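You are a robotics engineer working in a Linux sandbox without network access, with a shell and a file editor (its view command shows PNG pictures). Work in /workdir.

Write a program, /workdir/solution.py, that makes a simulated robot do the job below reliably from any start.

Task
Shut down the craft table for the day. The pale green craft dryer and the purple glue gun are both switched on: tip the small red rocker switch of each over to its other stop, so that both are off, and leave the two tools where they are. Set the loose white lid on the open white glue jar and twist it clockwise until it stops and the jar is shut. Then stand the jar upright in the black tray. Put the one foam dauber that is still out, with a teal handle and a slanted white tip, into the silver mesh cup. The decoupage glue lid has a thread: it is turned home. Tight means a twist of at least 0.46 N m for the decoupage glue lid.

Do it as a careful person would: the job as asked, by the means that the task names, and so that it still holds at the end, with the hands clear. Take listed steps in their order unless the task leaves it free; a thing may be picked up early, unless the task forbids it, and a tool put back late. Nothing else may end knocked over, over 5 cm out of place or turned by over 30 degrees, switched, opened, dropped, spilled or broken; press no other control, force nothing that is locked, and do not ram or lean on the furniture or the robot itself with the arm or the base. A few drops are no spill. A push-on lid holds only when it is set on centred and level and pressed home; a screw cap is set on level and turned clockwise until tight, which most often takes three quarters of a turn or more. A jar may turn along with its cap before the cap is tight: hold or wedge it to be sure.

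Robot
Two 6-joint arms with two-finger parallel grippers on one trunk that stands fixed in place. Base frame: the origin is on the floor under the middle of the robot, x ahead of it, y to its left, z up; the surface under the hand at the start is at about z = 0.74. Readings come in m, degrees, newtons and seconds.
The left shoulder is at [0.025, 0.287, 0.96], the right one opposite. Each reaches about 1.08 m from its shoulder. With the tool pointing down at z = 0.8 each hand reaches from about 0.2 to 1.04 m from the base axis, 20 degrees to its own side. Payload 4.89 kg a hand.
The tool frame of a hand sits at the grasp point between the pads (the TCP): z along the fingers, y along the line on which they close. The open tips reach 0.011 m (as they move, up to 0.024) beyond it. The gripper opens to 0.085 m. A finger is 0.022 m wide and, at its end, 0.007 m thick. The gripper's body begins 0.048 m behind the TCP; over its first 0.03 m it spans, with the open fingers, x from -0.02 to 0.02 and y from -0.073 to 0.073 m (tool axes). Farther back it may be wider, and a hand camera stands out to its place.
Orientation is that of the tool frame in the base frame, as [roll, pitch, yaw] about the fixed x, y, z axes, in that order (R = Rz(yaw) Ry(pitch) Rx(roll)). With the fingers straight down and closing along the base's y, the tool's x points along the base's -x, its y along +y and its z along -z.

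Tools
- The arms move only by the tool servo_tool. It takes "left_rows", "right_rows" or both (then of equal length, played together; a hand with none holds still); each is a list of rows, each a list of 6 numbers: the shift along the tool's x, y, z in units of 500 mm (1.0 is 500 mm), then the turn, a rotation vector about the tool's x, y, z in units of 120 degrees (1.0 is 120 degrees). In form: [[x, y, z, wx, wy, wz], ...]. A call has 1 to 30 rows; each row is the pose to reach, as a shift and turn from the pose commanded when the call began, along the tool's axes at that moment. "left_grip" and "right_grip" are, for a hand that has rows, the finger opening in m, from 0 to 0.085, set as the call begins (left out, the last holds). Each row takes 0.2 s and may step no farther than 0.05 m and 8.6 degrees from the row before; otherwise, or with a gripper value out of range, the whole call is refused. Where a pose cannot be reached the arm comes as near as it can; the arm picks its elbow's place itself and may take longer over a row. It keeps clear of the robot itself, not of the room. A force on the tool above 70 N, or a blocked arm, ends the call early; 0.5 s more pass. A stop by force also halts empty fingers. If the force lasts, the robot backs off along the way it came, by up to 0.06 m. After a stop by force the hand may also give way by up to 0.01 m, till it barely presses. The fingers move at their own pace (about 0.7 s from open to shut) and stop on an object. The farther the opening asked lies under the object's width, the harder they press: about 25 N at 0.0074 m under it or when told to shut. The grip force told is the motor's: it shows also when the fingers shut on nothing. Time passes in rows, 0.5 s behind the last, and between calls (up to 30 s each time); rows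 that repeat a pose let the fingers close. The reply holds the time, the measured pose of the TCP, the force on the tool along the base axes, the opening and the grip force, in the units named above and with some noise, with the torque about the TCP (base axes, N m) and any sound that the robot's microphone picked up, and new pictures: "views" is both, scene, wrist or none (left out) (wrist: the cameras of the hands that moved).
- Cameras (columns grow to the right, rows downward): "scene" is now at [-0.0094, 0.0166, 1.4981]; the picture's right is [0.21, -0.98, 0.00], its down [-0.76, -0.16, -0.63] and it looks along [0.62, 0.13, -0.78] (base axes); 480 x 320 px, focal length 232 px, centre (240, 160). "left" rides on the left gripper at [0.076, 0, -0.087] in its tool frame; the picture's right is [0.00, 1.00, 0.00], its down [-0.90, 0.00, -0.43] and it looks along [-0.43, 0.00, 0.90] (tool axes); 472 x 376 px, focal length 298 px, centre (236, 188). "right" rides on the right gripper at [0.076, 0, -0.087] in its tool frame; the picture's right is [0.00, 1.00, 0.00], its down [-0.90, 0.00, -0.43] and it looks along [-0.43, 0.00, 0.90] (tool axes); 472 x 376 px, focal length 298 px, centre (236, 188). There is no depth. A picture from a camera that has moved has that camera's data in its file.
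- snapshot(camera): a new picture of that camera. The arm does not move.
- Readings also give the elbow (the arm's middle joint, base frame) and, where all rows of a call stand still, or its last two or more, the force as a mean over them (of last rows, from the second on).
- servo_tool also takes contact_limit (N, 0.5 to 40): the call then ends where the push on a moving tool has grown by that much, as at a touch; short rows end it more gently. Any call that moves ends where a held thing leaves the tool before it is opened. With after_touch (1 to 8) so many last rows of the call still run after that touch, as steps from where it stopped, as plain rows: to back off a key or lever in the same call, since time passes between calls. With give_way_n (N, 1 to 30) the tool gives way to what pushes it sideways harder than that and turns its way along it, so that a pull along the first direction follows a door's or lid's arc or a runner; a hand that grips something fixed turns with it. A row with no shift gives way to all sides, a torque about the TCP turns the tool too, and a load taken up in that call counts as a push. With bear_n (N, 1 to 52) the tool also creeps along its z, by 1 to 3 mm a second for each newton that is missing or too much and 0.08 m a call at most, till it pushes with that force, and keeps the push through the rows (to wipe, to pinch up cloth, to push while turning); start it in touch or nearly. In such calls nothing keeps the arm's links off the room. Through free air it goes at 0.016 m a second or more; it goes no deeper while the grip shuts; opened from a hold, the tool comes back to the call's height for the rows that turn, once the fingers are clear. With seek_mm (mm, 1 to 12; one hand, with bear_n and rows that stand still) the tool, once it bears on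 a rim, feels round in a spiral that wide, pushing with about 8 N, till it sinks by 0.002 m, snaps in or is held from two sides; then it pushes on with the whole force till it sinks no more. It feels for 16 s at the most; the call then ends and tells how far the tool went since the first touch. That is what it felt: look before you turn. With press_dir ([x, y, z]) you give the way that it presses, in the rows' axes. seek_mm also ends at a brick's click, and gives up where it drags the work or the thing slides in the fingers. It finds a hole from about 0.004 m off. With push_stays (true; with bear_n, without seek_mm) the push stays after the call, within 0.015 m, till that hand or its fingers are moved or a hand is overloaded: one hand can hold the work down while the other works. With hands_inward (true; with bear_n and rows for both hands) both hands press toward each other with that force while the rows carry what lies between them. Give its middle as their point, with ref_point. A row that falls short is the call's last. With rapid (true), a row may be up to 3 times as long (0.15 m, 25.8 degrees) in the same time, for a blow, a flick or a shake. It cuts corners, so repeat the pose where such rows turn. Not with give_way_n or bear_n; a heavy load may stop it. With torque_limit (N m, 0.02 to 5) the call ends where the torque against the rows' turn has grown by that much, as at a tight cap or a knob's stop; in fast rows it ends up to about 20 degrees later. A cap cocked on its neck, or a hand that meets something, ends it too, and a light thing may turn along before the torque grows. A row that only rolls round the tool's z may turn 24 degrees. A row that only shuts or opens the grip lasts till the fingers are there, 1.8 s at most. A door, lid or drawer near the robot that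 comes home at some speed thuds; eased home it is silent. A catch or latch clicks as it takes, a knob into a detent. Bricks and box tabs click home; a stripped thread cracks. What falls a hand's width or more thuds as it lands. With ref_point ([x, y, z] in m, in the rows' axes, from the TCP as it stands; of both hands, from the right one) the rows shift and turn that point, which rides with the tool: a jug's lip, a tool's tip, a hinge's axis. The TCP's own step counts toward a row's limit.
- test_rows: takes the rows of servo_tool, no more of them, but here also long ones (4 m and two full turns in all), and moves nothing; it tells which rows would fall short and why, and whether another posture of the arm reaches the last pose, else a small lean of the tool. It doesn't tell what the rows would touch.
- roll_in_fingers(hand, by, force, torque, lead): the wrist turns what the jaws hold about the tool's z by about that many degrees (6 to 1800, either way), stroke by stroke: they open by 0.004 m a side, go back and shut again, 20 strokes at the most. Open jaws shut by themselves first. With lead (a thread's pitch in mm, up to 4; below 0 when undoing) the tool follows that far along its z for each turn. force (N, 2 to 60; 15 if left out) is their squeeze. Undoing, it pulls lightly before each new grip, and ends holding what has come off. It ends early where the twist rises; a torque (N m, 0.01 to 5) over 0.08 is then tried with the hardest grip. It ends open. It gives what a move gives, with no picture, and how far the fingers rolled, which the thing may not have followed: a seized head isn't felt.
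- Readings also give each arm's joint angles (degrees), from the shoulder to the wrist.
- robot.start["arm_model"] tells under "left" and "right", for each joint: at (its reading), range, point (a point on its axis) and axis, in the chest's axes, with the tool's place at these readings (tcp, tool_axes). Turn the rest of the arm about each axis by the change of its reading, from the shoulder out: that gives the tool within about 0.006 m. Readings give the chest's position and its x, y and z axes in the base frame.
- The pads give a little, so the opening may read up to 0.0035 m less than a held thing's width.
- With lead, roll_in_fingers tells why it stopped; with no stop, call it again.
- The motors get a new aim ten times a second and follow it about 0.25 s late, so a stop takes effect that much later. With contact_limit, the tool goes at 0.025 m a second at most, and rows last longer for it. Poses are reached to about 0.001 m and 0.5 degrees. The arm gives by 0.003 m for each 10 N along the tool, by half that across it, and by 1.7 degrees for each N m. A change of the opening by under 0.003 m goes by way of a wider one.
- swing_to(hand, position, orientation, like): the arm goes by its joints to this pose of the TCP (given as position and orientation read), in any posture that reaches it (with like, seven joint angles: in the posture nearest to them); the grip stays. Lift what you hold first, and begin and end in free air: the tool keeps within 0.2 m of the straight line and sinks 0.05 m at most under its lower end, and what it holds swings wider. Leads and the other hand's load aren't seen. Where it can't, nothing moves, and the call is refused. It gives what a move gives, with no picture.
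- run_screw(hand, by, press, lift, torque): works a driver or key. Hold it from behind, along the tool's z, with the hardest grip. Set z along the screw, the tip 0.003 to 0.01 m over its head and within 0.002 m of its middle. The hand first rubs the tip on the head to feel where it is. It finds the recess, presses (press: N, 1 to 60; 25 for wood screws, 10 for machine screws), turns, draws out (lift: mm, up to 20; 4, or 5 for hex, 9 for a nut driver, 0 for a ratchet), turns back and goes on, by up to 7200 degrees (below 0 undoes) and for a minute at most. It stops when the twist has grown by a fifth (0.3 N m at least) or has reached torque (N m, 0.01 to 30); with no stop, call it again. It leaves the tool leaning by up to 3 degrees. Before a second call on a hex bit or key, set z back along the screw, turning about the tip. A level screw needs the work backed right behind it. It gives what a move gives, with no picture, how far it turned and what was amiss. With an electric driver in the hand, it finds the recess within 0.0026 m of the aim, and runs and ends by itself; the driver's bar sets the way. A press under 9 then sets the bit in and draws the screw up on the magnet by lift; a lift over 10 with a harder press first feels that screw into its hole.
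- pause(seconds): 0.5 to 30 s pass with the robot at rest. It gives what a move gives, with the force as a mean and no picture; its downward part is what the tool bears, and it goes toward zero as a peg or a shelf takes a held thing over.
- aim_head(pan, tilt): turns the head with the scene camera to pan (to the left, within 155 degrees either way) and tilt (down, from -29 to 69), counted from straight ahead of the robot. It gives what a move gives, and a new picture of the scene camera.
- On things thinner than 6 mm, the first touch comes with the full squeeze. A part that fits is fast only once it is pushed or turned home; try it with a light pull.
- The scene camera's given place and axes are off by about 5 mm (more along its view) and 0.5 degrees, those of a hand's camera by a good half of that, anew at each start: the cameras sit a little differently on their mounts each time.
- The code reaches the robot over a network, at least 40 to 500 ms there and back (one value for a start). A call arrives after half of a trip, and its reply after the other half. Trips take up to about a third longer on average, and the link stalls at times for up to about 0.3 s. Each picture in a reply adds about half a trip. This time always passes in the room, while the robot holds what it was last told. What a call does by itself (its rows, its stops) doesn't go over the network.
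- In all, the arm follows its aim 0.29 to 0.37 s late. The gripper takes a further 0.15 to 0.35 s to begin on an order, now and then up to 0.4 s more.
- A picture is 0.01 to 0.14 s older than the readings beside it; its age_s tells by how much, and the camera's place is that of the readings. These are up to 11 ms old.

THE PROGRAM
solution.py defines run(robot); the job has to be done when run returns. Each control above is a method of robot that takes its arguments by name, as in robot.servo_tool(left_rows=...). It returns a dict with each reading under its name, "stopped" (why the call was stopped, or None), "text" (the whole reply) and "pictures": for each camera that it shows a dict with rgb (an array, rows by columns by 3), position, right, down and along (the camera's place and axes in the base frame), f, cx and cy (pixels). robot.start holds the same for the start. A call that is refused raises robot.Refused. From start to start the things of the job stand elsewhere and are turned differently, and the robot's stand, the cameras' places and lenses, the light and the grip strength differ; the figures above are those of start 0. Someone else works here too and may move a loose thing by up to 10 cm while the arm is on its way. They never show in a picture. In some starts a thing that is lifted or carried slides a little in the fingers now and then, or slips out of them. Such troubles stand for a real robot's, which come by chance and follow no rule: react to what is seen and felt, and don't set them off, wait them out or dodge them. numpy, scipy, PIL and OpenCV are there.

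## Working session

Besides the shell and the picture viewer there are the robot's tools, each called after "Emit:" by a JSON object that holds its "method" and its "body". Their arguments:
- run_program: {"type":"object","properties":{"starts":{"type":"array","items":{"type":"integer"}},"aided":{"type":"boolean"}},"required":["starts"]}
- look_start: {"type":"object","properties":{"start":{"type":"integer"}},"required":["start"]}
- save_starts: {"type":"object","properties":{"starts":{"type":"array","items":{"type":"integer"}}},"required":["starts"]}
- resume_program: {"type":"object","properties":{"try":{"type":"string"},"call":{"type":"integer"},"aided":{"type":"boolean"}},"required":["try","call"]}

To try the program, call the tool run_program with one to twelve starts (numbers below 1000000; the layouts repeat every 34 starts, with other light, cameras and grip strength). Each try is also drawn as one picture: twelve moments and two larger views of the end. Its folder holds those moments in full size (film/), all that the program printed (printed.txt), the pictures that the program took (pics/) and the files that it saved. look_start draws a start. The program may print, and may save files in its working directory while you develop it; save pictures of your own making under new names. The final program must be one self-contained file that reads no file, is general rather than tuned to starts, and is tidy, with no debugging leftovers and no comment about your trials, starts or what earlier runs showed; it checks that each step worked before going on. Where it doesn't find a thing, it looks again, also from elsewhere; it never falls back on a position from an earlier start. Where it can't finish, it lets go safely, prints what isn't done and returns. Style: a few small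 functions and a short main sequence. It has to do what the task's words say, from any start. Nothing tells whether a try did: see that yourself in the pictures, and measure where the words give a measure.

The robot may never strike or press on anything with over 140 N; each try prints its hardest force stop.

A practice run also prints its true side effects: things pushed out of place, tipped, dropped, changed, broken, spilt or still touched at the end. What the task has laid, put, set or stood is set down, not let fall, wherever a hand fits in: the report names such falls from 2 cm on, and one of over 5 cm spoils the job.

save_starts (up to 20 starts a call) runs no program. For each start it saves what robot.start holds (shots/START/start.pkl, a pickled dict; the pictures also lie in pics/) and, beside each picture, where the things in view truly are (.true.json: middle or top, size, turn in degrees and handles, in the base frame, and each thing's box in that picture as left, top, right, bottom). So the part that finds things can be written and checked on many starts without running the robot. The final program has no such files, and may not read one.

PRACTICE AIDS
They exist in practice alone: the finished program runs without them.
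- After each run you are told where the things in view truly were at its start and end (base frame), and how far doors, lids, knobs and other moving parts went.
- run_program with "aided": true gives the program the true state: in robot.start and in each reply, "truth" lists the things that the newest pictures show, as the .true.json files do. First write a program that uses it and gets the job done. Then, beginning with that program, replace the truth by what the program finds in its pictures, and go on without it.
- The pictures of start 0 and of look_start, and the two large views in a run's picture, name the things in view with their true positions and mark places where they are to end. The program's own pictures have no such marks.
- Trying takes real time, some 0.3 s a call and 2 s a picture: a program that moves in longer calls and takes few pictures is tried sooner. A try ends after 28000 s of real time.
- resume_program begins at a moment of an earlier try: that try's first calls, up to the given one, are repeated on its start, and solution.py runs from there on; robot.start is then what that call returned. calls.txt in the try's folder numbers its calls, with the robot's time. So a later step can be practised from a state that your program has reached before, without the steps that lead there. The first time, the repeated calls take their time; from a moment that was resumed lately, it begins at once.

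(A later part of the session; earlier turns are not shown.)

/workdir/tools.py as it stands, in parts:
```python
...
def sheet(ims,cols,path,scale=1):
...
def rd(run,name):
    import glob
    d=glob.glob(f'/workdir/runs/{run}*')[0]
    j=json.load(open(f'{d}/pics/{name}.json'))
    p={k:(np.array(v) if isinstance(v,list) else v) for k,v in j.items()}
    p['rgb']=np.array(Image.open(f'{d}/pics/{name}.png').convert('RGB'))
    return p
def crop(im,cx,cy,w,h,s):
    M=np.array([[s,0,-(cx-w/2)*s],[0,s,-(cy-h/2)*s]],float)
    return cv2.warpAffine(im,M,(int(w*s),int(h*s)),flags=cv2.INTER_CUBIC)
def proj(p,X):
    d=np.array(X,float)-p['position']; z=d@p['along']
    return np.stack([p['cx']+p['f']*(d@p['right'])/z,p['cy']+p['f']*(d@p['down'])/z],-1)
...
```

```bash
cd /workdir; cat p3_job.py; cat dev.py; cat mk.sh lg.sh sm.py; cat tools.py
```

```text
# ---------------------------------------------------------------- the steps

TIGHT = 0.7
SEATED, ON_LID, ON_JAR, ON_FOAM, BESIDE_JAR = 0.112, 0.0245, 0.074, 0.085, 0.054


def awkwardness(arm, place, yaw, lean=0, roll=0):
    """A cost that favours the nearer arm and a plain, upright hand."""
    return -20 * arm.sign * place[1] + 0.02 * abs(yaw) + 0.15 * lean + 0.02 * abs(roll)


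def press_position(rocker, yaw, axes):
    """Where the tool is when its lowest fingertip corner is just over the raised end of a rocker."""
    corners = grid([-0.01, 0.01], [-0.007, 0.007], [0.024]) @ axes.T
    weight = np.exp(-corners[:, 2] / 0.001 + corners[:, 2].min() / 0.001)
    return rocker + 0.008 * heading(yaw) + 0.008 * UP - weight @ corners / weight.sum()


def lamp_lit(view, name, rocker, yaw):
    lamp = TOOLS[name]["lamp"] * np.exp(1j * np.radians(yaw))
    return view.sample("rocker", rocker + level(lamp + np.outer([0, 0.002, 0.004], TURNS))).max() > 0.8


def switch_off(table, name):
    def plan(rocker):
        options = []
        for yaw, lean, roll in grid(range(-100, 101, 10), range(12, 61, 8), range(-165, 181, 15)):
            axes = tool(yaw, lean, roll)
            position = press_position(rocker, table.yaws[name], axes)
            options += [(awkwardness(arm, rocker, yaw, lean, roll), arm, position, axes) for arm in table.arms]
        return table.choose(options, 0.0, also=lambda arm, position, axes: arm.reaches(position - 0.13 * axes[:, 2], axes))

    arm, axes, view = table.approach(name, plan, 0.13)
    lookout, yaw = arm.position, table.yaws[name]
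    rocker, _ = fit_rectangle(view, "rocker", table.find(name), ROCKER_SIZE, yaw, 0)
    position = press_position(rocker, yaw, axes)
    arm.grip(0.0)
    arm.move(position - 0.09 * axes[:, 2], axes)
    arm.settle(position, axes)
    touched = arm.move(position - 0.016 * UP, touch=4)
    clicked = "click" in arm.reply["text"]
    arm.move(position, axes)
    arm.move(lookout, axes)
    if lamp_lit(arm.look(), name, rocker, yaw) or not (touched or clicked):
        raise Setback("its lamp is still lit")
    arm.park()


def level_options(table, place, height, yaws=range(-90, 91, 15)):
    return [(awkwardness(arm, place, yaw), arm, above(place, height), tool(yaw)) for arm in table.arms for yaw in yaws]


def seat_lid(arm, mouth, axes):
    """Lowers the lid onto the jar's mouth, feeling round it if it lands on the rim."""
    for offset in [0, 1, -1, 1j, -1j, 2, -2]:
        aim = mouth + 0.0016 * (offset.real * axes[:, 0] + offset.imag * axes[:, 1])
        arm.settle(above(aim, SEATED + 0.013), axes)
        if arm.move(above(aim, SEATED - 0.006), touch=3) and arm.position[2] < TABLE + SEATED + 0.003:
            return
        arm.move(above(aim, SEATED + 0.018), axes)
    raise Setback("the lid does not go on")


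def set_lid(table):
    if "capped jar" in table.places and "open jar" not in table.places:
        return
    jar = table.find("open jar")
    arm, axes, view = table.approach("lid", lambda lid: table.choose(
        level_options(table, lid, ON_LID), 0.07, also=lambda arm, _, axes: arm.reaches(above(jar, 0.23), axes)), 0.09)
    lid = fit_circle(view, table.find("lid"), LID_RADIUS)
    arm.settle(above(lid, ON_LID), axes, grip=0.07)
    arm.take(2 * LID_RADIUS)
    offset = (arm.position - lid) * [1, 1, 0]
    _, _, view = table.approach("open jar", lambda jar: (arm, above(jar, SEATED), axes), 0.1)
    mouth = fit_circle(view, table.find("open jar"), MOUTH_RADIUS, light=False)
    seat_lid(arm, mouth + offset, axes)
    arm.grip(0.07)
    arm.move(above(mouth, 0.21), axes, grip=OPEN)
    table.places["capped jar"] = table.places.pop("open jar")
    if not table.recheck("capped jar", arm.look()):
        raise Setback("the lid does not sit on the jar")
    del table.places["lid"]


def twist_home(arm, lid, yaw):
    """Turns the lid clockwise, stroke by stroke, until it resists with the twist that makes it tight."""
    for stroke in range(8):
        arm.settle(above(lid, SEATED - min(stroke, 3) * 0.001), tool(yaw + 55), grip=0.064)
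        slack = arm.read("ft_torque")[2]
        arm.grip(0.0)
        if abs(arm.width - 2 * LID_RADIUS) > 0.004:
            raise Setback("the fingers did not get hold of the lid")
        turned, twist, most = 0, 0, 0
        while turned < 105:
            step = np.clip((TIGHT - twist) / 0.035, 3, 110 - turned)
            arm.servo(np.array([[0, 0, 0, 0, 0, step / 120]] * 2), bear_n=4)
            turned, twist = turned + step, arm.read("ft_torque")[2] - slack
            most = max(most, twist)
            if twist >= TIGHT:
                return
        if most >= 0.85 * TIGHT:
            return
        arm.grip(0.064)
        arm.move(arm.aim, tool(yaw + 55))
    raise Setback("the lid keeps turning")


def tighten_lid(table):
    def turner_fits(holder, position, axes):
        yaw, turner = bearing(axes[:, 2]), table.other(holder)
        return (all(turner.reaches(above(position, h), tool(yaw + a)) for h, a in grid([SEATED, 0.23], [-58, 58]))
                and holder.joints_for(position - 0.09 * axes[:, 2], axes, FLIPPED) is not None)

    jar = table.find("capped jar")
    options = [(0.05 * abs(yaw + 45 * arm.sign), arm, above(jar, BESIDE_JAR), tool(yaw, 78, 180))
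               for arm in table.arms for yaw in range(-90, 91, 10)]
    holder, position, axes = table.choose(options, OPEN, but=["capped jar"], also=turner_fits, posture=FLIPPED)
    turner, yaw = table.other(holder), bearing(axes[:, 2])
    table.clear_hands()
    holder.swing(position - 0.09 * axes[:, 2] + 0.23 * UP, axes, FLIPPED)
    holder.move(position - 0.09 * axes[:, 2] + 0.08 * UP, axes)
    holder.settle(position - 0.09 * axes[:, 2], axes)
    turner.travel(above(jar, 0.21), tool(yaw), height=0.3)
    view = turner.look()
    if not table.recheck("capped jar", view):
        raise Setback("the jar has been moved")
    jar = fit_circle(view, table.find("capped jar"), LID_RADIUS)
    holder.settle(above(jar, BESIDE_JAR) + 0.003 * axes[:, 2], axes)
    holder.grip(0.0)
    view = turner.look()
    if abs(holder.width - 2 * JAR_RADIUS) > 0.005 or not table.recheck("capped jar", view):
        raise Setback("the fingers did not get hold of the jar")
    lid = fit_circle(view, table.find("capped jar"), LID_RADIUS)
    turner.move(above(lid, 0.17), tool(yaw + 55))
    twist_home(turner, lid, yaw)
    table.clear_hands()


def see_tray(table, view):
    return fit_rectangle(view, "black", table.find("tray"), TRAY_SIZE, 90, 90)


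def stow_jar(table):
    jar = table.find("capped jar")
    arm, axes, view = table.approach("tray", lambda tray: table.choose(
        level_options(table, tray, ON_JAR), 0.075, but=["capped jar"],
        also=lambda arm, _, axes: arm.reaches(above(jar, 0.23), axes)), 0.17)
    tray, _ = see_tray(table, view)
    _, axes, view = table.approach("capped jar", lambda jar: table.choose(
        [option for option in level_options(table, jar, ON_JAR) if option[1] is arm], 0.08, but=["capped jar"]), 0.13)
    jar = fit_circle(view, table.find("capped jar"), LID_RADIUS)
    arm.settle(above(jar, ON_JAR), axes, grip=0.08)
    arm.take(2 * JAR_RADIUS)
    way = np.linspace(above(jar, 0.06), above(tray, 0.06), 30)
    balls = table.obstacles(but=["capped jar"])
    lift = 0.045 if (cdist(way, balls[:, :3]) - balls[:, 3]).min() > 0.055 else 0.125
    arm.move(above(jar, ON_JAR + lift))
    arm.move(above(tray, ON_JAR + lift))
    view = arm.look()
    arm.settle(above(tray, ON_JAR + 0.025), axes)
    if not arm.move(above(tray, ON_JAR - 0.01), touch=3):
        raise Setback("the jar met no floor")
    arm.grip(0.08)
    arm.move(above(tray, 0.24), axes)
    view = arm.look()
    table.places["capped jar"] = tray
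    if not table.recheck("capped jar", view):
        raise Setback("the jar does not stand in the tray")
    arm.park()


def free_spot(views, cup):
    """The place in the cup that is farthest from the round foam tips already in it."""
    maps = [likeness(views, lambda plan: plan.disc(0.0145) ** 3, height, cup, 0.034) for height in (0.07, 0.08, 0.09)]
    places, score = maps[0][0], ndimage.gaussian_filter(np.mean([score ** 2 for _, score in maps], 0), 1.5)
    tips, spots = [], above(cup, 0) + 0.019 * level(TURNS)
    while score.max() > 0.04 and len(tips) < 2:
        tips.append(places[np.unravel_index(score.argmax(), score.shape)])
        score *= apart(places, tips[-1]) > 0.024
    return spots[cdist(spots, tips).min(1).argmax()] if tips else above(cup, 0)


def stow_dauber(table):
    dauber = table.find("dauber")

    def plan_drop(cup, spot):
        rim = np.c_[above(cup, CUP_HEIGHT) + CUP_RADIUS * level(TURNS), np.full(len(TURNS), 0.002)]
        options = [(awkwardness(arm, cup, yaw, lean, roll) + 300 * abs(tool(yaw)[:, 1] @ (spot - cup)) + 1500 * short,
                    arm, above(spot, ON_FOAM + 0.004 + short), tool(yaw, lean, roll)) for arm in table.arms
                   for yaw, lean, roll, short in grid(range(-90, 91, 10), range(0, 41, 10), [0, 180], [0, 0.01])]
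        return table.choose(options, 0.036, but=["cup", "dauber"], balls=rim,
                            also=lambda arm, position, axes: arm.reaches(position + 0.145 * UP, axes) and any(
                                arm.reaches(above(dauber, 0.23), turned) for turned in headings(axes)))

    def headings(axes):
        return [Rotation.from_euler("z", angle, degrees=True).as_matrix() @ axes for angle in range(-120, 121, 15)]

    _, _, view = table.approach("cup", lambda cup: plan_drop(cup, cup), 0.14)
    cup = table.find("cup")
    spot = free_spot([view] + table.views, cup)
    arm, drop, drop_axes = plan_drop(cup, spot)
    _, axes, _ = table.approach("dauber", lambda dauber: table.choose(
        [(abs(turned - tool()).sum(), arm, above(dauber, ON_FOAM), turned) for turned in headings(drop_axes)],
        0.06, but=["dauber"], also=lambda arm, position, axes: arm.reaches(position + 0.15 * UP, axes)), 0.07, 0.06)
    arm.move(above(table.find("dauber"), ON_FOAM) - 0.055 * axes[:, 2], axes)
    arm.settle(above(table.find("dauber"), ON_FOAM), axes, grip=0.06)
    arm.take(0.017, squeeze=0.015)
    arm.travel(drop + 0.135 * UP, drop_axes)
    if not table.recheck("cup", arm.look()):
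        raise Setback("the cup has been moved")
    arm.move(drop + 0.11 * UP, drop_axes)
    arm.move(drop, drop_axes, touch=2.5)
    if arm.position[2] > drop[2] + 0.012:
        raise Setback("the dauber does not go into the cup")
    arm.grip(0.036)
    arm.move(drop + 0.14 * UP, drop_axes)
    table.places["dauber"] = cup
    table.spot("dauber", [arm.look()], cup, 0.14)
    arm.park()


def attempt(table, step, tries=5):
    """Takes a step, and after each setback lets go, looks afresh and takes it again."""
    for count in range(tries):
        try:
            if count or not table.views:
                table.survey()
            step(table)
            return True
        except (Setback, table.arms[0].robot.Refused) as reason:
            print("Setback:", reason)
    return False


def run(robot):
    table = Table(robot)
    steps = [("switch off the craft dryer", lambda table: switch_off(table, "dryer")),
             ("switch off the glue gun", lambda table: switch_off(table, "gun")),
             ("set the lid on the jar", set_lid),
             ("twist the lid tight", tighten_lid),
             ("stand the jar in the tray", stow_jar),
             ("put the dauber into the cup", stow_dauber)]
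    while steps and attempt(table, steps[0][1]):
        steps.pop(0)
    try:
        table.clear_hands()
    except (Setback, robot.Refused) as reason:
        print("The hands could not go home:", reason)
    print("Not done: " + "; ".join(name for name, _ in steps) if steps else "All done.")


# ---- dev logging (not part of the final program)
import time as _time
_LOG = open('log.txt', 'w')
np.set_printoptions(precision=4, suppress=True, linewidth=200)
def _log(*a): print(*a, file=_LOG, flush=True)
_n = [0]
_note = Arm.note
def _note2(self, reply, aim):
    r = _note(self, reply, aim)
    if reply['time'] > 0 and reply is not self.robot.start:
        _n[0] += 1
        import sys
        f = sys._getframe(1); names = []
        while f and f.f_code.co_name != 'attempt':
            names.append(f.f_code.co_name); f = f.f_back
        heard = [l for l in reply['text'].split('\n') if 'heard' in l]
        _log(_n[0], self.side[0], '<'.join(n for n in names if n not in ('servo', '<lambda>')), self.position, 'F', self.read('force'), 'Tz', self.read('ft_torque')[2], 'w', self.width, self.read('finger_force'), *heard, (r or '')[:150])
    return r
Arm.note = _note2
_choose = Table.choose
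def _choose2(self, *a, **k):
    t = _time.process_time(); b = _choose(self, *a, **k); z = b[2][:, 2]
    e = Rotation.from_matrix(b[2]).as_euler('ZYZ', degrees=True) if z[2] > -.999 else [bearing(-b[2][:, 0]), 180, 0]
    _log('# choose', b[0].side, b[1], 'yaw/lean/roll', round(e[0]), round(180 - e[1]), round(e[2]), 'cpu', round(_time.process_time() - t, 1)); return b
Table.choose = _choose2
_spot = Table.spot
def _spot2(self, name, *a):
    r = _spot(self, name, *a); _log('# spot', name, self.places.get(name), round(self.yaws.get(name, 0)) or '', 'score', round(float(r), 2)); return r
Table.spot = _spot2
_sc = [0]; _peak = peak
def peak(places, score, least):
    if least != 0.1: _sc[0] = float(score.max())
    return _peak(places, score, least)
_fit = fit_outline
def fit_outline(*a, **k):
    r = _fit(*a, **k); _log('# fit', a[1], r[0], round(r[1], 1), 'moved', (r[0] - a[2])[:2] * 1000); return r
_print = print
def print(*a, **k):
    if 'file' not in k: _print('# PRINT', *a, file=_LOG, flush=True)
    _print(*a, **k)
import warnings; warnings.filterwarnings('ignore', 'Gimbal')
cd /workdir; cat p1_see.py p2_arm.py p3_job.py > final.py; cat final.py dev.py > solution.py
# usage: lg.sh run_dir [from] [to]
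grep -v "survey" /workdir/runs/$1/log.txt | awk -v a=${2:-0} -v b=${3:-9999} '$1!="#"{n=$1} n>=a&&n<=b' | sed 's/  */ /g; s/stopped in row//; s/the force on the tool changed.*/TOUCH/; s/\b0\././g; s/<switch_off//; s/<tighten_lid//; s/<stow_[a-z]*//; s/<set_lid//' | cut -c1-${4:-170}
import sys,glob,re
for d in sorted(glob.glob(f'/workdir/runs/{sys.argv[1]}*'),key=lambda d:int(d.split('start')[1])):
    L=open(d+'/log.txt').read().split('\n'); sc={}; n=0; pr=[]
    for l in L:
        if l and l[0]!='#': n=int(l.split()[0])
        m=re.match(r'# spot (\w+( jar)?) (None|\[.*\]).* score (\S+)',l)
        if m and m[3]!='None': sc.setdefault(m[1],[]).append(float(m[4]))
        if 'PRINT' in l: pr.append(f'{n}:'+l[8:90])
    seat=sum('move<seat_lid' in l and 'stopped' in l for l in L)
    tw=[float(l.split('Tz')[1].split()[0]) for l in L if re.match(r'\d+ . twist_home',l)]
    print(d.split('start')[1],' '.join(f'{k[:3]}{min(v):.2f}' for k,v in sc.items()).replace('0.','.'),'seat',seat,'tw',len(tw),tw[-3:],'clicks',sum('heard' in l and 'click' in l for l in L),pr)
import pickle, json, numpy as np, cv2
from PIL import Image
def load(s): return pickle.load(open(f'/workdir/shots/{s}/start.pkl','rb'))
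def truth(s):
    d={}
    for c in ('scene','left','right'):
        for t in json.load(open(f'/workdir/shots/{s}/pics/000_{c}.true.json'))['things']:
            n=t['name']+('_top' if 'top' in t else '')
            d.setdefault(n,t)
    return d
def sheet(ims,cols,path,scale=1):
    h=max(i.shape[0] for i in ims); w=max(i.shape[1] for i in ims)
    rows=(len(ims)+cols-1)//cols
    S=np.zeros((rows*h,cols*w,3),np.uint8)
    for k,i in enumerate(ims):
        if i.ndim==2: i=np.dstack([i]*3)
        S[k//cols*h:k//cols*h+i.shape[0],k%cols*w:k%cols*w+i.shape[1]]=i
    if scale!=1: S=cv2.resize(S,None,fx=scale,fy=scale,interpolation=cv2.INTER_CUBIC)
    Image.fromarray(S).save(path)
def rd(run,name):
    import glob
    d=glob.glob(f'/workdir/runs/{run}*')[0]
    j=json.load(open(f'{d}/pics/{name}.json'))
    p={k:(np.array(v) if isinstance(v,list) else v) for k,v in j.items()}
    p['rgb']=np.array(Image.open(f'{d}/pics/{name}.png').convert('RGB'))
    return p
def crop(im,cx,cy,w,h,s):
    M=np.array([[s,0,-(cx-w/2)*s],[0,s,-(cy-h/2)*s]],float)
    return cv2.warpAffine(im,M,(int(w*s),int(h*s)),flags=cv2.INTER_CUBIC)
def proj(p,X):
    d=np.array(X,float)-p['position']; z=d@p['along']
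    return np.stack([p['cx']+p['f']*(d@p['right'])/z,p['cy']+p['f']*(d@p['down'])/z],-1)
def runsheet(run,cols,path,pick=None,scale=1):
    import glob,os
    f=sorted(glob.glob(glob.glob(f'/workdir/runs/{run}*')[0]+'/pics/*.png'))
    f=[x for x in f if '/000_' not in x]
    if pick is not None: f=[f[i] for i in pick if i<len(f)] if not isinstance(pick,slice) else f[pick]
    ims=[]
    for x in f:
        im=np.array(Image.open(x).convert('RGB'))
        cv2.putText(im,os.path.basename(x)[:-4],(5,20),0,0.6,(255,255,0),2); ims.append(im)
    sheet(ims,cols,path,scale); print(len(f))
def ortho(p,O,U,V,ur,vr,res=0.0004,grid=0.01):
    us=np.arange(ur[0],ur[1],res); vs=np.arange(vr[1],vr[0],-res)
    X=np.array(O)+us[None,:,None]*np.array(U)+vs[:,None,None]*np.array(V)
    uv=proj(p,X).astype(np.float32)
    im=cv2.remap(p['rgb'],uv[...,0]-0.5,uv[...,1]-0.5,cv2.INTER_CUBIC)
    im=np.clip(255*(im/255.)**0.7,0,255).astype(np.uint8)
    ov=im.copy()
    for u in np.arange(np.ceil(ur[0]/grid),ur[1]/grid):
        x=int((u*grid-ur[0])/res); cv2.line(ov,(x,0),(x,im.shape[0]),(0,255,255) if u else (255,255,0),1)
        if u%2==0: cv2.putText(im,'%d'%round(u*grid*1000),(x-8,12),0,0.4,(255,255,0),1)
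    for v in np.arange(np.ceil(vr[0]/grid),vr[1]/grid):
        y=int((vr[1]-v*grid)/res); cv2.line(ov,(0,y),(im.shape[1],y),(0,255,255) if v else (255,255,0),1)
        if v%2==0: cv2.putText(im,'%d'%round(v*grid*1000),(0,y+4),0,0.4,(255,255,0),1)
    return cv2.addWeighted(im,0.75,ov,0.25,0)
def TT(rs):
    d={}
    for r in rs:
        for t in r.get('truth',[]):
            d.setdefault(t['name']+('_top' if 'top' in t else ''),t)
    return d
N=dict(lid='decoupage glue lid',jar='decoupage glue jar',cup='mesh pen cup',dauber='chisel foam dauber',tray='black drip tray_top',dryer='craft dryer switch',gun='glue gun switch')
def C(t,n): return np.array(t[N[n]].get('centre',t[N[n]].get('top')))
SS=[1,3,4,6,7,9,12,16,17,19,21,22]
def survey(s): return pickle.load(open(f'/workdir/runs/008_start{s}/survey.pkl','rb'))
```

```bash
cd /workdir; python3 sm.py 011; ls runs; ls runs/011_start3; sh lg.sh 011_start3 100 | tail -60
```

```text
2 dry.46 gun.62 lid.84 ope.73 cap.49 tra.65 cup.64 dau.37 seat 8 tw 22 [0.69, 0.51, 0.75] clicks 2 ['81:Setback: the lid does not go on', '219:All done.']
3 dry.63 gun.36 lid.84 ope.56 tra.61 cup.53 cap.36 dau.31 seat 1 tw 21 [0.6, 0.63, 0.67] clicks 2 ['145:Setback: the dauber is not to be seen', '188:All done.']
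5 dry.66 gun.43 lid.84 ope.61 tra.60 cup.58 dau.14 cap.29 seat 1 tw 21 [0.56, 0.68, 0.74] clicks 2 ['77:Setback: the capped jar is not to be seen', '204:All done.']
10 dry.48 gun.51 lid.84 ope.54 cap.49 tra.62 cup.56 dau.38 seat 1 tw 0 [] clicks 2 ['81:Setback: the capped jar is not to be seen', '116:Setback: the capped jar is not to be seen', '152:Setback: the capped jar is not to be seen', '189:Setback: the capped jar is not to be seen', '225:Setback: the capped jar is not to be seen', '231:Not done: twist the lid tight; stand the jar in the tray; put the dauber into the ']
19 dry.65 gun.52 lid.95 ope.69 cap.46 tra.61 cup.65 dau.39 seat 0 tw 0 [] clicks 2 ['52:Setback: its lamp is still lit', '53:Setback: the left arm fell short', '54:Setback: the left arm fell short', '92:Setback: its lamp is still lit', '127:Setback: its lamp is still lit', '128:The hands could not go home: the left arm fell short', '128:Not done: switch off the glue gun; set the lid on the jar; twist the lid tight; st']
22 dry.70 gun.62 lid.84 ope.56 tra.64 cup.22 dau.38 cap.79 seat 1 tw 21 [0.61, 0.68, 0.78] clicks 2 ['148:Setback: no hand can get there', '176:Setback: no hand can get there', '205:Setback: no hand can get there', '233:Setback: no hand can get there', '260:Setback: no hand can get there', '262:Not done: put the dauber into the cup']
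003_start0
004_start0
005_start0
006_start0
007_start0
008_start1
008_start12
008_start16
008_start17
008_start19
008_start21
008_start22
008_start3
008_start4
008_start6
008_start7
008_start9
009_start10
009_start13
009_start19
009_start2
009_start22
009_start3
009_start5
009_start8
010_start0
011_start10
011_start19
011_start2
011_start22
011_start3
011_start5
calls.txt
film
film.png
log.txt
pics
printed.txt
solution.py
# spot tray [ .3465 -.1359 .748 ] score .61
# fit black [ .3412 -.1358 .748 ] 115.2 moved [-5.3117 .0859]
# choose right [ .6071 -.2408 .814 ] yaw/lean/roll 0 0 0 cpu .0
130 r move<travel<approach [ .6091 -.239 .9718] F [-.2 .3 -.4] Tz .01 w .0851 .1 
131 r move<travel<approach [ .6074 -.2402 .9455] F [ .1 -.4 .2] Tz .01 w .0851 .1 
132 r look<approach [ .6074 -.2402 .9454] F [-.6 -.4 -1.2] Tz -.02 w .0851 .0 
# spot capped jar [ .6075 -.2408 .841 ] score .68
# fit grey [ .6076 -.2409 .841 ] .0 moved [ .1071 -.0233]
133 r move<settle [ .6043 -.2413 .8125] F [ .5 .1 -.1] Tz .01 w .0803 .1 
134 r move<settle [ .6082 -.2405 .8143] F [-.4 . .8] Tz .04 w .0803 .0 
135 r grip<take [ .6082 -.2407 .8141] F [-.5 .3 -.2] Tz -.02 w .0548 25.7 
136 r move [ .6076 -.2419 .8591] F [ .2 .1 -1.2] Tz -.02 w .0548 25.8 
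137 r move [ .3406 -.1343 .8576] F [ . .3 -1.8] Tz -.01 w .0548 25.8 
138 r look [ .3407 -.1344 .8575] F [ .2 -.1 -1.2] Tz .03 w .0548 25.5 
139 r move<settle [ .3414 -.1353 .8395] F [ .6 . -.8] Tz -.01 w .0548 26.1 
140 r move [ .3412 -.1363 .8183] F [ 1. -1.1 -1.8] Tz .01 w .0548 25.8  8 (right hand): TOUCH
141 r grip [ .3423 -.1367 .8182] F [-.7 .9 -.6] Tz .01 w .0806 .1 
142 r move [ .342 -.1367 .9789] F [.3 .2 .1] Tz .02 w .0806 .1 
143 r look [ .342 -.1366 .9788] F [-.3 -.3 -.2] Tz .03 w .0806 .0 
# spot capped jar [ .3414 -.1368 .841 ] score .49
144 r move<travel<park [ .3431 -.1368 .9696] F [ .1 -.1 .2] Tz -.03 w .0806 .2 
145 r move<travel<park [ .3599 -.4191 1.0997] F [-.2 -.2 -.1] Tz .03 w .0851 .0 
# PRINT Setback: the dauber is not to be seen
# spot dryer [ .8929 -.2764 .803 ] 6 score .63
# spot gun [ .9669 -.0553 .754 ] -1 score .51
# spot lid None score .27
# spot open jar None score .28
# spot capped jar [ .3405 -.1358 .841 ] score .84
# spot tray None score .08
# spot cup [.8179 .1885 .843 ] score .8
# spot dauber [ .4968 -.0032 .766 ] score .31
# choose left [.8179 .1885 .829 ] yaw/lean/roll 0 0 0 cpu .3
168 l move<travel<approach [.8193 .1928 .9697] F [ . -.3 .9] Tz .0 w .0853 .1 
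169 l move<travel<approach [.818 .1891 .9686] F [ 1. -.2 -1.2] Tz .02 w .0853 .1 
170 l look<approach [.818 .1892 .9686] F [ .3 .2 -.2] Tz .03 w .0853 .0 
# spot cup [.8182 .1888 .843 ] score .79
# choose left [.8368 .1851 .829 ] yaw/lean/roll -20 0 0 cpu .2
# choose left [ .4968 -.0032 .825 ] yaw/lean/roll -5 0 0 cpu .0
171 l move<travel<approach [.4356 .0006 .9702] F [-.4 -.7 -.5] Tz -.01 w .0853 .0 
172 l move<travel<approach [.4406 .003 .8944] F [ .6 .3 -.4] Tz -.02 w .0853 .0 
173 l look<approach [.4406 .003 .8946] F [ .6 .3 -.2] Tz -.02 w .0853 .0 
# spot dauber [ .4962 -.001 .766 ] score .53
174 l move [ .4934 -.001 .8807] F [ 1.2 .1 -.1] Tz .01 w .0853 .0 
175 l move<settle [ .4968 -.0007 .8229] F [ 1.1 -.7 .7] Tz .01 w .0602 .0 
176 l move<settle [ .4953 -.001 .8249] F [ . . -.4] Tz -.03 w .0602 .0 
177 l grip<take [ .4953 -.001 .8249] F [ .4 .5 -.7] Tz -.04 w .0165 4.8 
178 l move<travel [ .494 -.0009 .9703] F [-.7 -.1 . ] Tz .01 w .0165 4.4 
179 l move<travel [.8364 .1873 .9693] F [-.1 .1 1.2] Tz .0 w .0165 4.6 
180 l move<travel [.8374 .184 .9633] F [-.4 -.8 -.3] Tz .0 w .0165 4.5 
181 l look [.8375 .1842 .9634] F [-.4 .8 -.3] Tz -.06 w .0165 3.6 
# spot cup [.8179 .1899 .843 ] score .53
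182 l move [.8366 .1841 .9387] F [.1 .4 .2] Tz .03 w .0165 3.9 
183 l move [.8365 .1849 .8286] F [-.2 .1 .5] Tz -.02 w .0165 4.2 
184 l grip [.8364 .1849 .8285] F [ .4 -.3 .2] Tz -.02 w .0366 .0 
185 l move [.8359 .1855 .9672] F [-.2 -.7 .5] Tz .02 w .0366 .0 
186 l look [.8359 .1856 .9671] F [-.4 . -.6] Tz -.06 w .0366 .1 
# spot dauber None score .01
187 l move<travel<park [.8353 .1858 .9698] F [ .2 .5 -.5] Tz .0 w .0366 .1 
188 l move<travel<park [.3562 .4214 1.0986] F [-.4 .4 -.4] Tz -.01 w .0853 .1 
# PRINT All done.
```

```bash
cd /workdir; cat t5.py t8.py
```

```text
from tools import *
from p1_see import *
S2=[2,3,5,8,10,13,19,22]
def pose(r,side): return np.array(r[side+'_position']),Rotation.from_euler('xyz',r[side+'_orientation'],degrees=True).as_matrix()
def data(s): return pickle.load(open(f'/workdir/runs/009_start{s}/data.pkl','rb'))
def mounts(rs0):
    m={}
    for side in ('left','right'):
        rs=[r for r in rs0 if side in r['pictures']]
        m[side]=mount_error([View(r['pictures'][side]) for r in rs],*pose(rs[-1],side))
    return m
def view(r,m,side=None):
    side=side or list(r['pictures'])[0]
    v=View(r['pictures'][side]); v.eye=v.eye+pose(r,side)[1]@m[side]; return v
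NN={'dryer':'dryer','gun':'dryer','lid':'lid','open jar':'jar','tray':'tray','cup':'cup','dauber':'dauber'}
np.set_printoptions(precision=1,suppress=True,linewidth=200)
from t5 import *
import final as F, time
class FR:
    def __init__(s,n): s.start=load(n)
def table(s):
    d=data(s); m=mounts(d['survey']); T=F.Table(FR(s)); T.views=[]
    for r in d['survey']:
        side=list(r['pictures'])[0]; v=F.View(r['pictures'][side]); v.eye+=pose(r,side)[1]@m[side]; T.views.append(v)
    for n in F.LOOKS: T.spot(n,T.views,np.array([.7,0,0]),.55)
    return T,d,m
class Stop(Exception): pass
def show(b):
    z=b[2][:,2]; e=Rotation.from_matrix(b[2]).as_euler('ZYZ',degrees=True) if z[2]>-.999 else [bearing(-b[2][:,0]),180,0]
    return f"{b[0].side[0]}({e[0]:.0f},{180-e[1]:.0f},{e[2]:.0f})"
if __name__=='__main__':
  for s in S2:
    T,d,m=table(s); t=TT(d['survey']); o=[]
    c=T.choose
    def ch(*a,**k):
        t0=time.time()
        try: o.append(show(c(*a,**k))+f" {time.time()-t0:.0f}s")
        except F.Setback as e: o.append(str(e))
        raise Stop
    T.choose=ch
    for f in (lambda:F.set_lid(T),lambda:(T.places.update({'capped jar':T.places.pop('open jar')}),F.tighten_lid(T)),lambda:F.stow_jar(T),lambda:F.stow_dauber(T)):
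        try: f()
        except Stop: pass
        except F.Setback as e: o.append(str(e))
    cup=T.places['cup']
    print(s,{k:round(v) for k,v in T.yaws.items()},'gun err',(T.places.get('gun',np.zeros(3))-C(t,'dryer')-[.073,.221,0])[:2]*1000,*o,(F.free_spot([view(d['cup'],m)]+T.views,cup)-cup)[:2]*1000)
```

```bash
cd /workdir; ls runs/011_start3/pics | tr '\n' ' '; ls runs/011_start5/pics | tr '\n' ' '; python3 -c "
from tools import *
ims=[]
for run,names in (('011_start3',['170_left','181_left','186_left']),):
    for n in names:
        p=rd(run,n); uv=proj(p,[.818,.189,.843]); ims.append(crop(p['rgb'],uv[0],uv[1],240,240,2))
sheet(ims,3,'o.png')
"
```

```text
000_left.json 000_left.png 000_right.json 000_right.png 000_scene.json 000_scene.png 005_left.json 005_left.png 008_left.json 008_left.png 010_left.json 010_left.png 013_left.json 013_left.png 015_left.json 015_left.png 020_right.json 020_right.png 022_right.json 022_right.png 025_right.json 025_right.png 027_right.json 027_right.png 030_right.json 030_right.png 036_right.json 036_right.png 047_right.json 047_right.png 055_right.json 055_right.png 064_right.json 064_right.png 072_right.json 072_right.png 082_right.json 082_right.png 088_right.json 088_right.png 100_right.json 100_right.png 105_right.json 105_right.png 159_right.json 159_right.png 162_right.json 162_right.png 169_right.json 169_right.png 175_right.json 175_right.png 179_left.json 179_left.png 181_left.json 181_left.png 183_left.json 183_left.png 186_left.json 186_left.png 188_left.json 188_left.png 191_right.json 191_right.png 193_right.json 193_right.png 195_right.json 195_right.png 198_right.json 198_right.png 200_right.json 200_right.png 205_left.json 205_left.png 208_left.json 208_left.png 217_left.json 217_left.png 222_left.json 222_left.png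 000_left.json 000_left.png 000_right.json 000_right.png 000_scene.json 000_scene.png 005_left.json 005_left.png 008_left.json 008_left.png 010_left.json 010_left.png 013_left.json 013_left.png 015_left.json 015_left.png 019_right.json 019_right.png 022_right.json 022_right.png 024_right.json 024_right.png 027_right.json 027_right.png 029_right.json 029_right.png 035_right.json 035_right.png 046_right.json 046_right.png 054_right.json 054_right.png 065_right.json 065_right.png 073_right.json 073_right.png 082_right.json 082_right.png 088_right.json 088_right.png 099_right.json 099_right.png 108_left.json 108_left.png 111_left.json 111_left.png 113_left.json 113_left.png 115_left.json 115_left.png 117_left.json 117_left.png 121_right.json 121_right.png 123_right.json 123_right.png 126_right.json 126_right.png 128_right.json 128_right.png 130_right.json 130_right.png 140_right.json 140_right.png 145_right.json 145_right.png 201_right.json 201_right.png 204_right.json 204_right.png 210_right.json 210_right.png 216_right.json 216_right.png 222_left.json 222_left.png 225_left.json 225_left.png 234_left.json 234_left.png 239_left.json 239_left.png Traceback (most recent call last):
  File "<string>", line 6, in <module>
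    p=rd(run,n); uv=proj(p,[.818,.189,.843]); ims.append(crop(p['rgb'],uv[0],uv[1],240,240,2))
  File "/workdir/tools.py", line 23, in rd
    j=json.load(open(f'{d}/pics/{name}.json'))
                ~~~~^^^^^^^^^^^^^^^^^^^^^^^^^
FileNotFoundError: [Errno 2] No such file or directory: '/workdir/runs/011_start3/pics/170_left.json'
```

View /workdir/o.png

```text
The path /workdir/o.png does not exist. Please provide a valid path.
```

```bash
cd /workdir; python3 -c "
from tools import *
ims=[]
for run,names,c in (('011_start3',['205_left','217_left','222_left'],[.818,.189,.843]),):
    for n in names:
        p=rd(run,n); uv=proj(p,c); ims.append(crop(p['rgb'],uv[0],uv[1],240,240,2))
sheet(ims,3,'o.png')
"; tail -25 runs/011_start3/calls.txt | cut -c1-200; cat runs/011_start3/printed.txt
```

```text
164 375.2 s servo_tool
165 377.6 s servo_tool
166 378.7 s servo_tool
167 382.7 s servo_tool
168 406.3 s servo_tool
169 407.6 s servo_tool
170 408.6 s servo_tool
171 412.8 s servo_tool
172 414.5 s servo_tool
173 415.6 s servo_tool
174 417.2 s servo_tool
175 421.1 s servo_tool
176 422.3 s servo_tool
177 425.0 s servo_tool
178 427.1 s servo_tool
179 430.6 s servo_tool
180 431.8 s servo_tool
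181 432.9 s servo_tool
182 434.4 s servo_tool
183 441.0 s servo_tool
184 443.3 s servo_tool
185 445.4 s servo_tool
186 446.4 s servo_tool
187 447.9 s servo_tool
188 452.1 s servo_tool
Setback: the dauber is not to be seen
All done.
```

View /workdir/o.png

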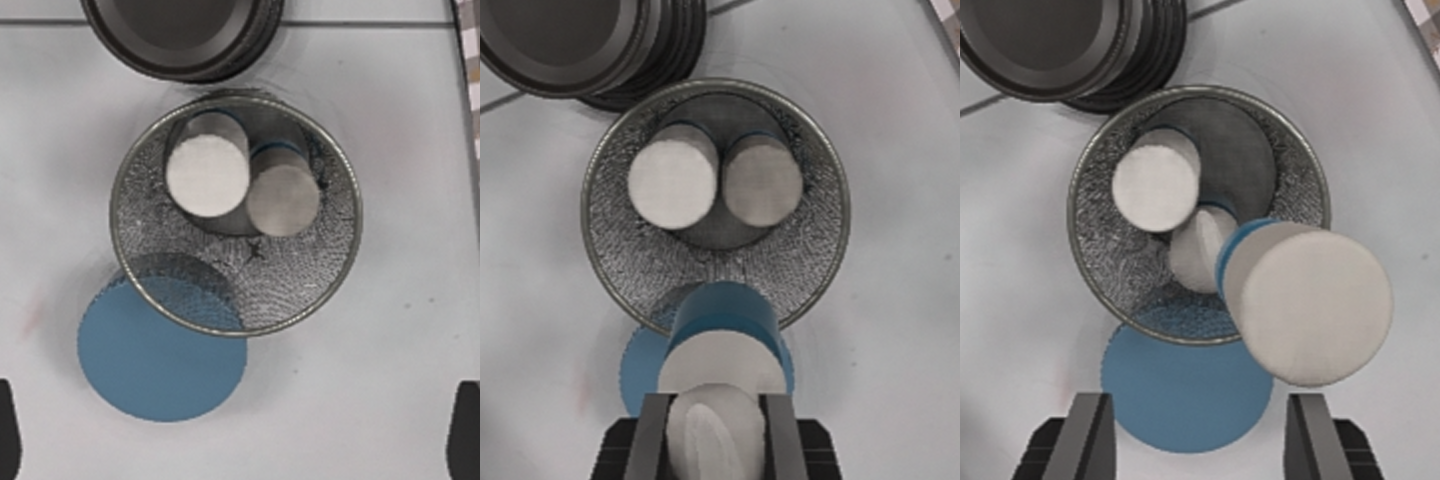

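```bash
cd /workdir; ls runs/011_start3/film runs/011_start5/film; python3 -c "
from tools import *
import glob
ims=[rd('011_start3','222_left')['rgb'],rd('011_start5','239_left')['rgb'],rd('011_start5','234_left')['rgb']]
sheet(ims,3,'o.png',1.2)
"; sh lg.sh 011_start5 180 | tail -30; sh lg.sh 011_start2 195 | tail -30
```

```text
runs/011_start3/film:
00_0s.png
01_20s.png
02_47s.png
03_83s.png
04_103s.png
05_138s.png
06_163s.png
07_211s.png
08_249s.png
09_297s.png
10_372s.png
11_452s.png

runs/011_start5/film:
00_0s.png
01_19s.png
02_51s.png
03_90s.png
04_120s.png
05_143s.png
06_187s.png
07_221s.png
08_289s.png
09_343s.png
10_425s.png
11_502s.png
183 r move<travel<park [ .3606 -.4193 1.0994] F [-.4 -.8 .1] Tz .03 w .085 .1 
# choose left [.8199 .1898 .829 ] yaw/lean/roll -10 10 0 cpu 2.1
184 l move<travel<approach [.7963 .194 .9691] F [-.1 .8 .1] Tz .05 w .085 .0 
185 l move<travel<approach [.7962 .1932 .967 ] F [ .1 .1 -.5] Tz -.04 w .085 .0 
186 l look<approach [.7962 .1932 .967 ] F [ 1.1 -.4 .5] Tz .01 w .085 .1 
# spot cup [.8188 .1889 .843 ] score .77
# choose left [.8375 .1852 .829 ] yaw/lean/roll -10 10 0 cpu .5
# choose left [ .5045 -.3587 .825 ] yaw/lean/roll -85 10 0 cpu .0
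187 l move<travel<approach [ .4947 -.2873 .971 ] F [ .4 .3 -.4] Tz .02 w .085 .1 
188 l move<travel<approach [ .4983 -.2874 .8847] F [-.8 .5 -.5] Tz -.01 w .085 .0 
189 l look<approach [ .4985 -.2875 .8845] F [ .2 -1.1 -.1] Tz .01 w .085 .1 
# spot dauber [ .5025 -.3704 .766 ] score .8
190 l move [ .5037 -.3603 .8791] F [ . .1 -.4] Tz -.03 w .085 .0 
191 l move<settle [ .5026 -.3694 .8244] F [-.2 .6 .2] Tz -.01 w .0605 .1 
192 l move<settle [ .5025 -.3701 .8252] F [ . .2 -.6] Tz -.01 w .0605 .2 
193 l grip<take [ .5024 -.37 .8254] F [-.2 .7 -.1] Tz .04 w .0165 4.9 
194 l move<travel [ .5005 -.3674 .9693] F [ .1 -.3 .3] Tz .0 w .0165 4.5 
195 l move<travel [.8382 .1834 .9678] F [ .8 -1.3 -.2] Tz -.02 w .0165 4.5 
196 l move<travel [.8377 .1853 .9648] F [-.3 .1 .6] Tz -.03 w .0165 4.7 
197 l look [.8377 .1852 .9649] F [ .4 -.4 .1] Tz .0 w .0165 5.0 
# spot cup [.8193 .1879 .843 ] score .58
198 l move [.8389 .1851 .9401] F [-.8 -.3 . ] Tz -.03 w .0165 5.2 
199 l move [.8368 .1859 .8297] F [-.6 .4 1.8] Tz .03 w .0165 5.0 
200 l grip [.8368 .1859 .8297] F [-.1 -.3 -.6] Tz .02 w .0363 .1 
201 l move [.8366 .1853 .9695] F [.2 .3 .1] Tz .01 w .0363 .2 
202 l look [.8367 .1852 .9694] F [ .1 -.7 -.4] Tz .03 w .0363 .0 
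# spot dauber [.8822 .2092 .766 ] score .14
203 l move<travel<park [.8368 .1852 .9703] F [.1 .2 .6] Tz .0 w .0363 .1 
204 l move<travel<park [.3612 .4202 1.1001] F [-1.3 -.5 .3] Tz .01 w .0845 .2 
# PRINT All done.
198 l move<travel<park [.2912 .0324 .9696] F [-.5 -.1 . ] Tz .03 w .0802 .0 
199 l move<travel<park [.3605 .4202 1.0973] F [-1.2 -.2 .3] Tz .02 w .0849 .0 
# choose left [.8195 .2892 .829 ] yaw/lean/roll -10 0 0 cpu .4
200 l move<travel<approach [.8192 .2883 .968 ] F [-.3 .8 -.2] Tz -.01 w .0849 .0 
201 l move<travel<approach [.8189 .2894 .9689] F [-.3 . -.2] Tz .05 w .0849 .1 
202 l look<approach [.8189 .2893 .969 ] F [-.4 .1 -.1] Tz -.03 w .0849 .1 
# spot cup [.8195 .2878 .843 ] score .74
# choose left [.8371 .2805 .829 ] yaw/lean/roll -30 0 0 cpu .3
# choose left [ .5992 -.1448 .825 ] yaw/lean/roll 0 0 0 cpu .0
203 l move<travel<approach [ .5372 -.1427 .9703] F [ .6 -.4 .6] Tz .0 w .0849 .0 
204 l move<travel<approach [ .5389 -.145 .8946] F [ .4 -.3 -1. ] Tz -.01 w .0849 .0 
205 l look<approach [ .539 -.1449 .8948] F [.8 . .4] Tz -.02 w .0849 .0 
# spot dauber [ .6034 -.1455 .766 ] score .6
206 l move [ .6029 -.146 .8797] F [-.4 -.5 -.4] Tz .02 w .0849 .0 
207 l move<settle [ .603 -.1461 .8253] F [-.1 -.8 -.1] Tz .0 w .0599 .1 
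208 l grip<take [ .603 -.1461 .8249] F [-.9 -.4 1.2] Tz .01 w .0151 5.7 
209 l move<travel [ .6031 -.1473 .9693] F [-.1 -.3 -.9] Tz -.01 w .0151 5.6 
210 l move<travel [.8378 .2795 .9693] F [-.1 .3 -.6] Tz -.02 w .0151 5.4 
211 l move<travel [.8378 .2799 .9645] F [ . -.1 -.7] Tz -.03 w .0151 5.2 
212 l look [.8377 .2799 .9645] F [-.3 -.6 -.5] Tz .02 w .0151 5.8 
# spot cup [.8192 .2885 .843 ] score .64
213 l move [.8366 .2797 .9397] F [ .3 -.5 -.1] Tz -.01 w .0151 4.9 
214 l move [.8382 .2806 .8299] F [ .5 -.3 .9] Tz .0 w .0151 5.1 
215 l grip [.8382 .2807 .8299] F [-.2 . -.6] Tz .01 w .0359 .0 
216 l move [.8369 .2803 .9687] F [ . .4 -.9] Tz -.02 w .0359 .1 
217 l look [.837 .2803 .9686] F [-.6 -.2 .1] Tz .0 w .0359 .1 
# spot dauber None score .0
218 l move<travel<park [.837 .2803 .9696] F [-.2 .7 -.3] Tz .01 w .0359 .1 
219 l move<travel<park [.3603 .4217 1.0979] F [-.1 -.1 -.9] Tz .0 w .0852 .0 
# PRINT All done.
```

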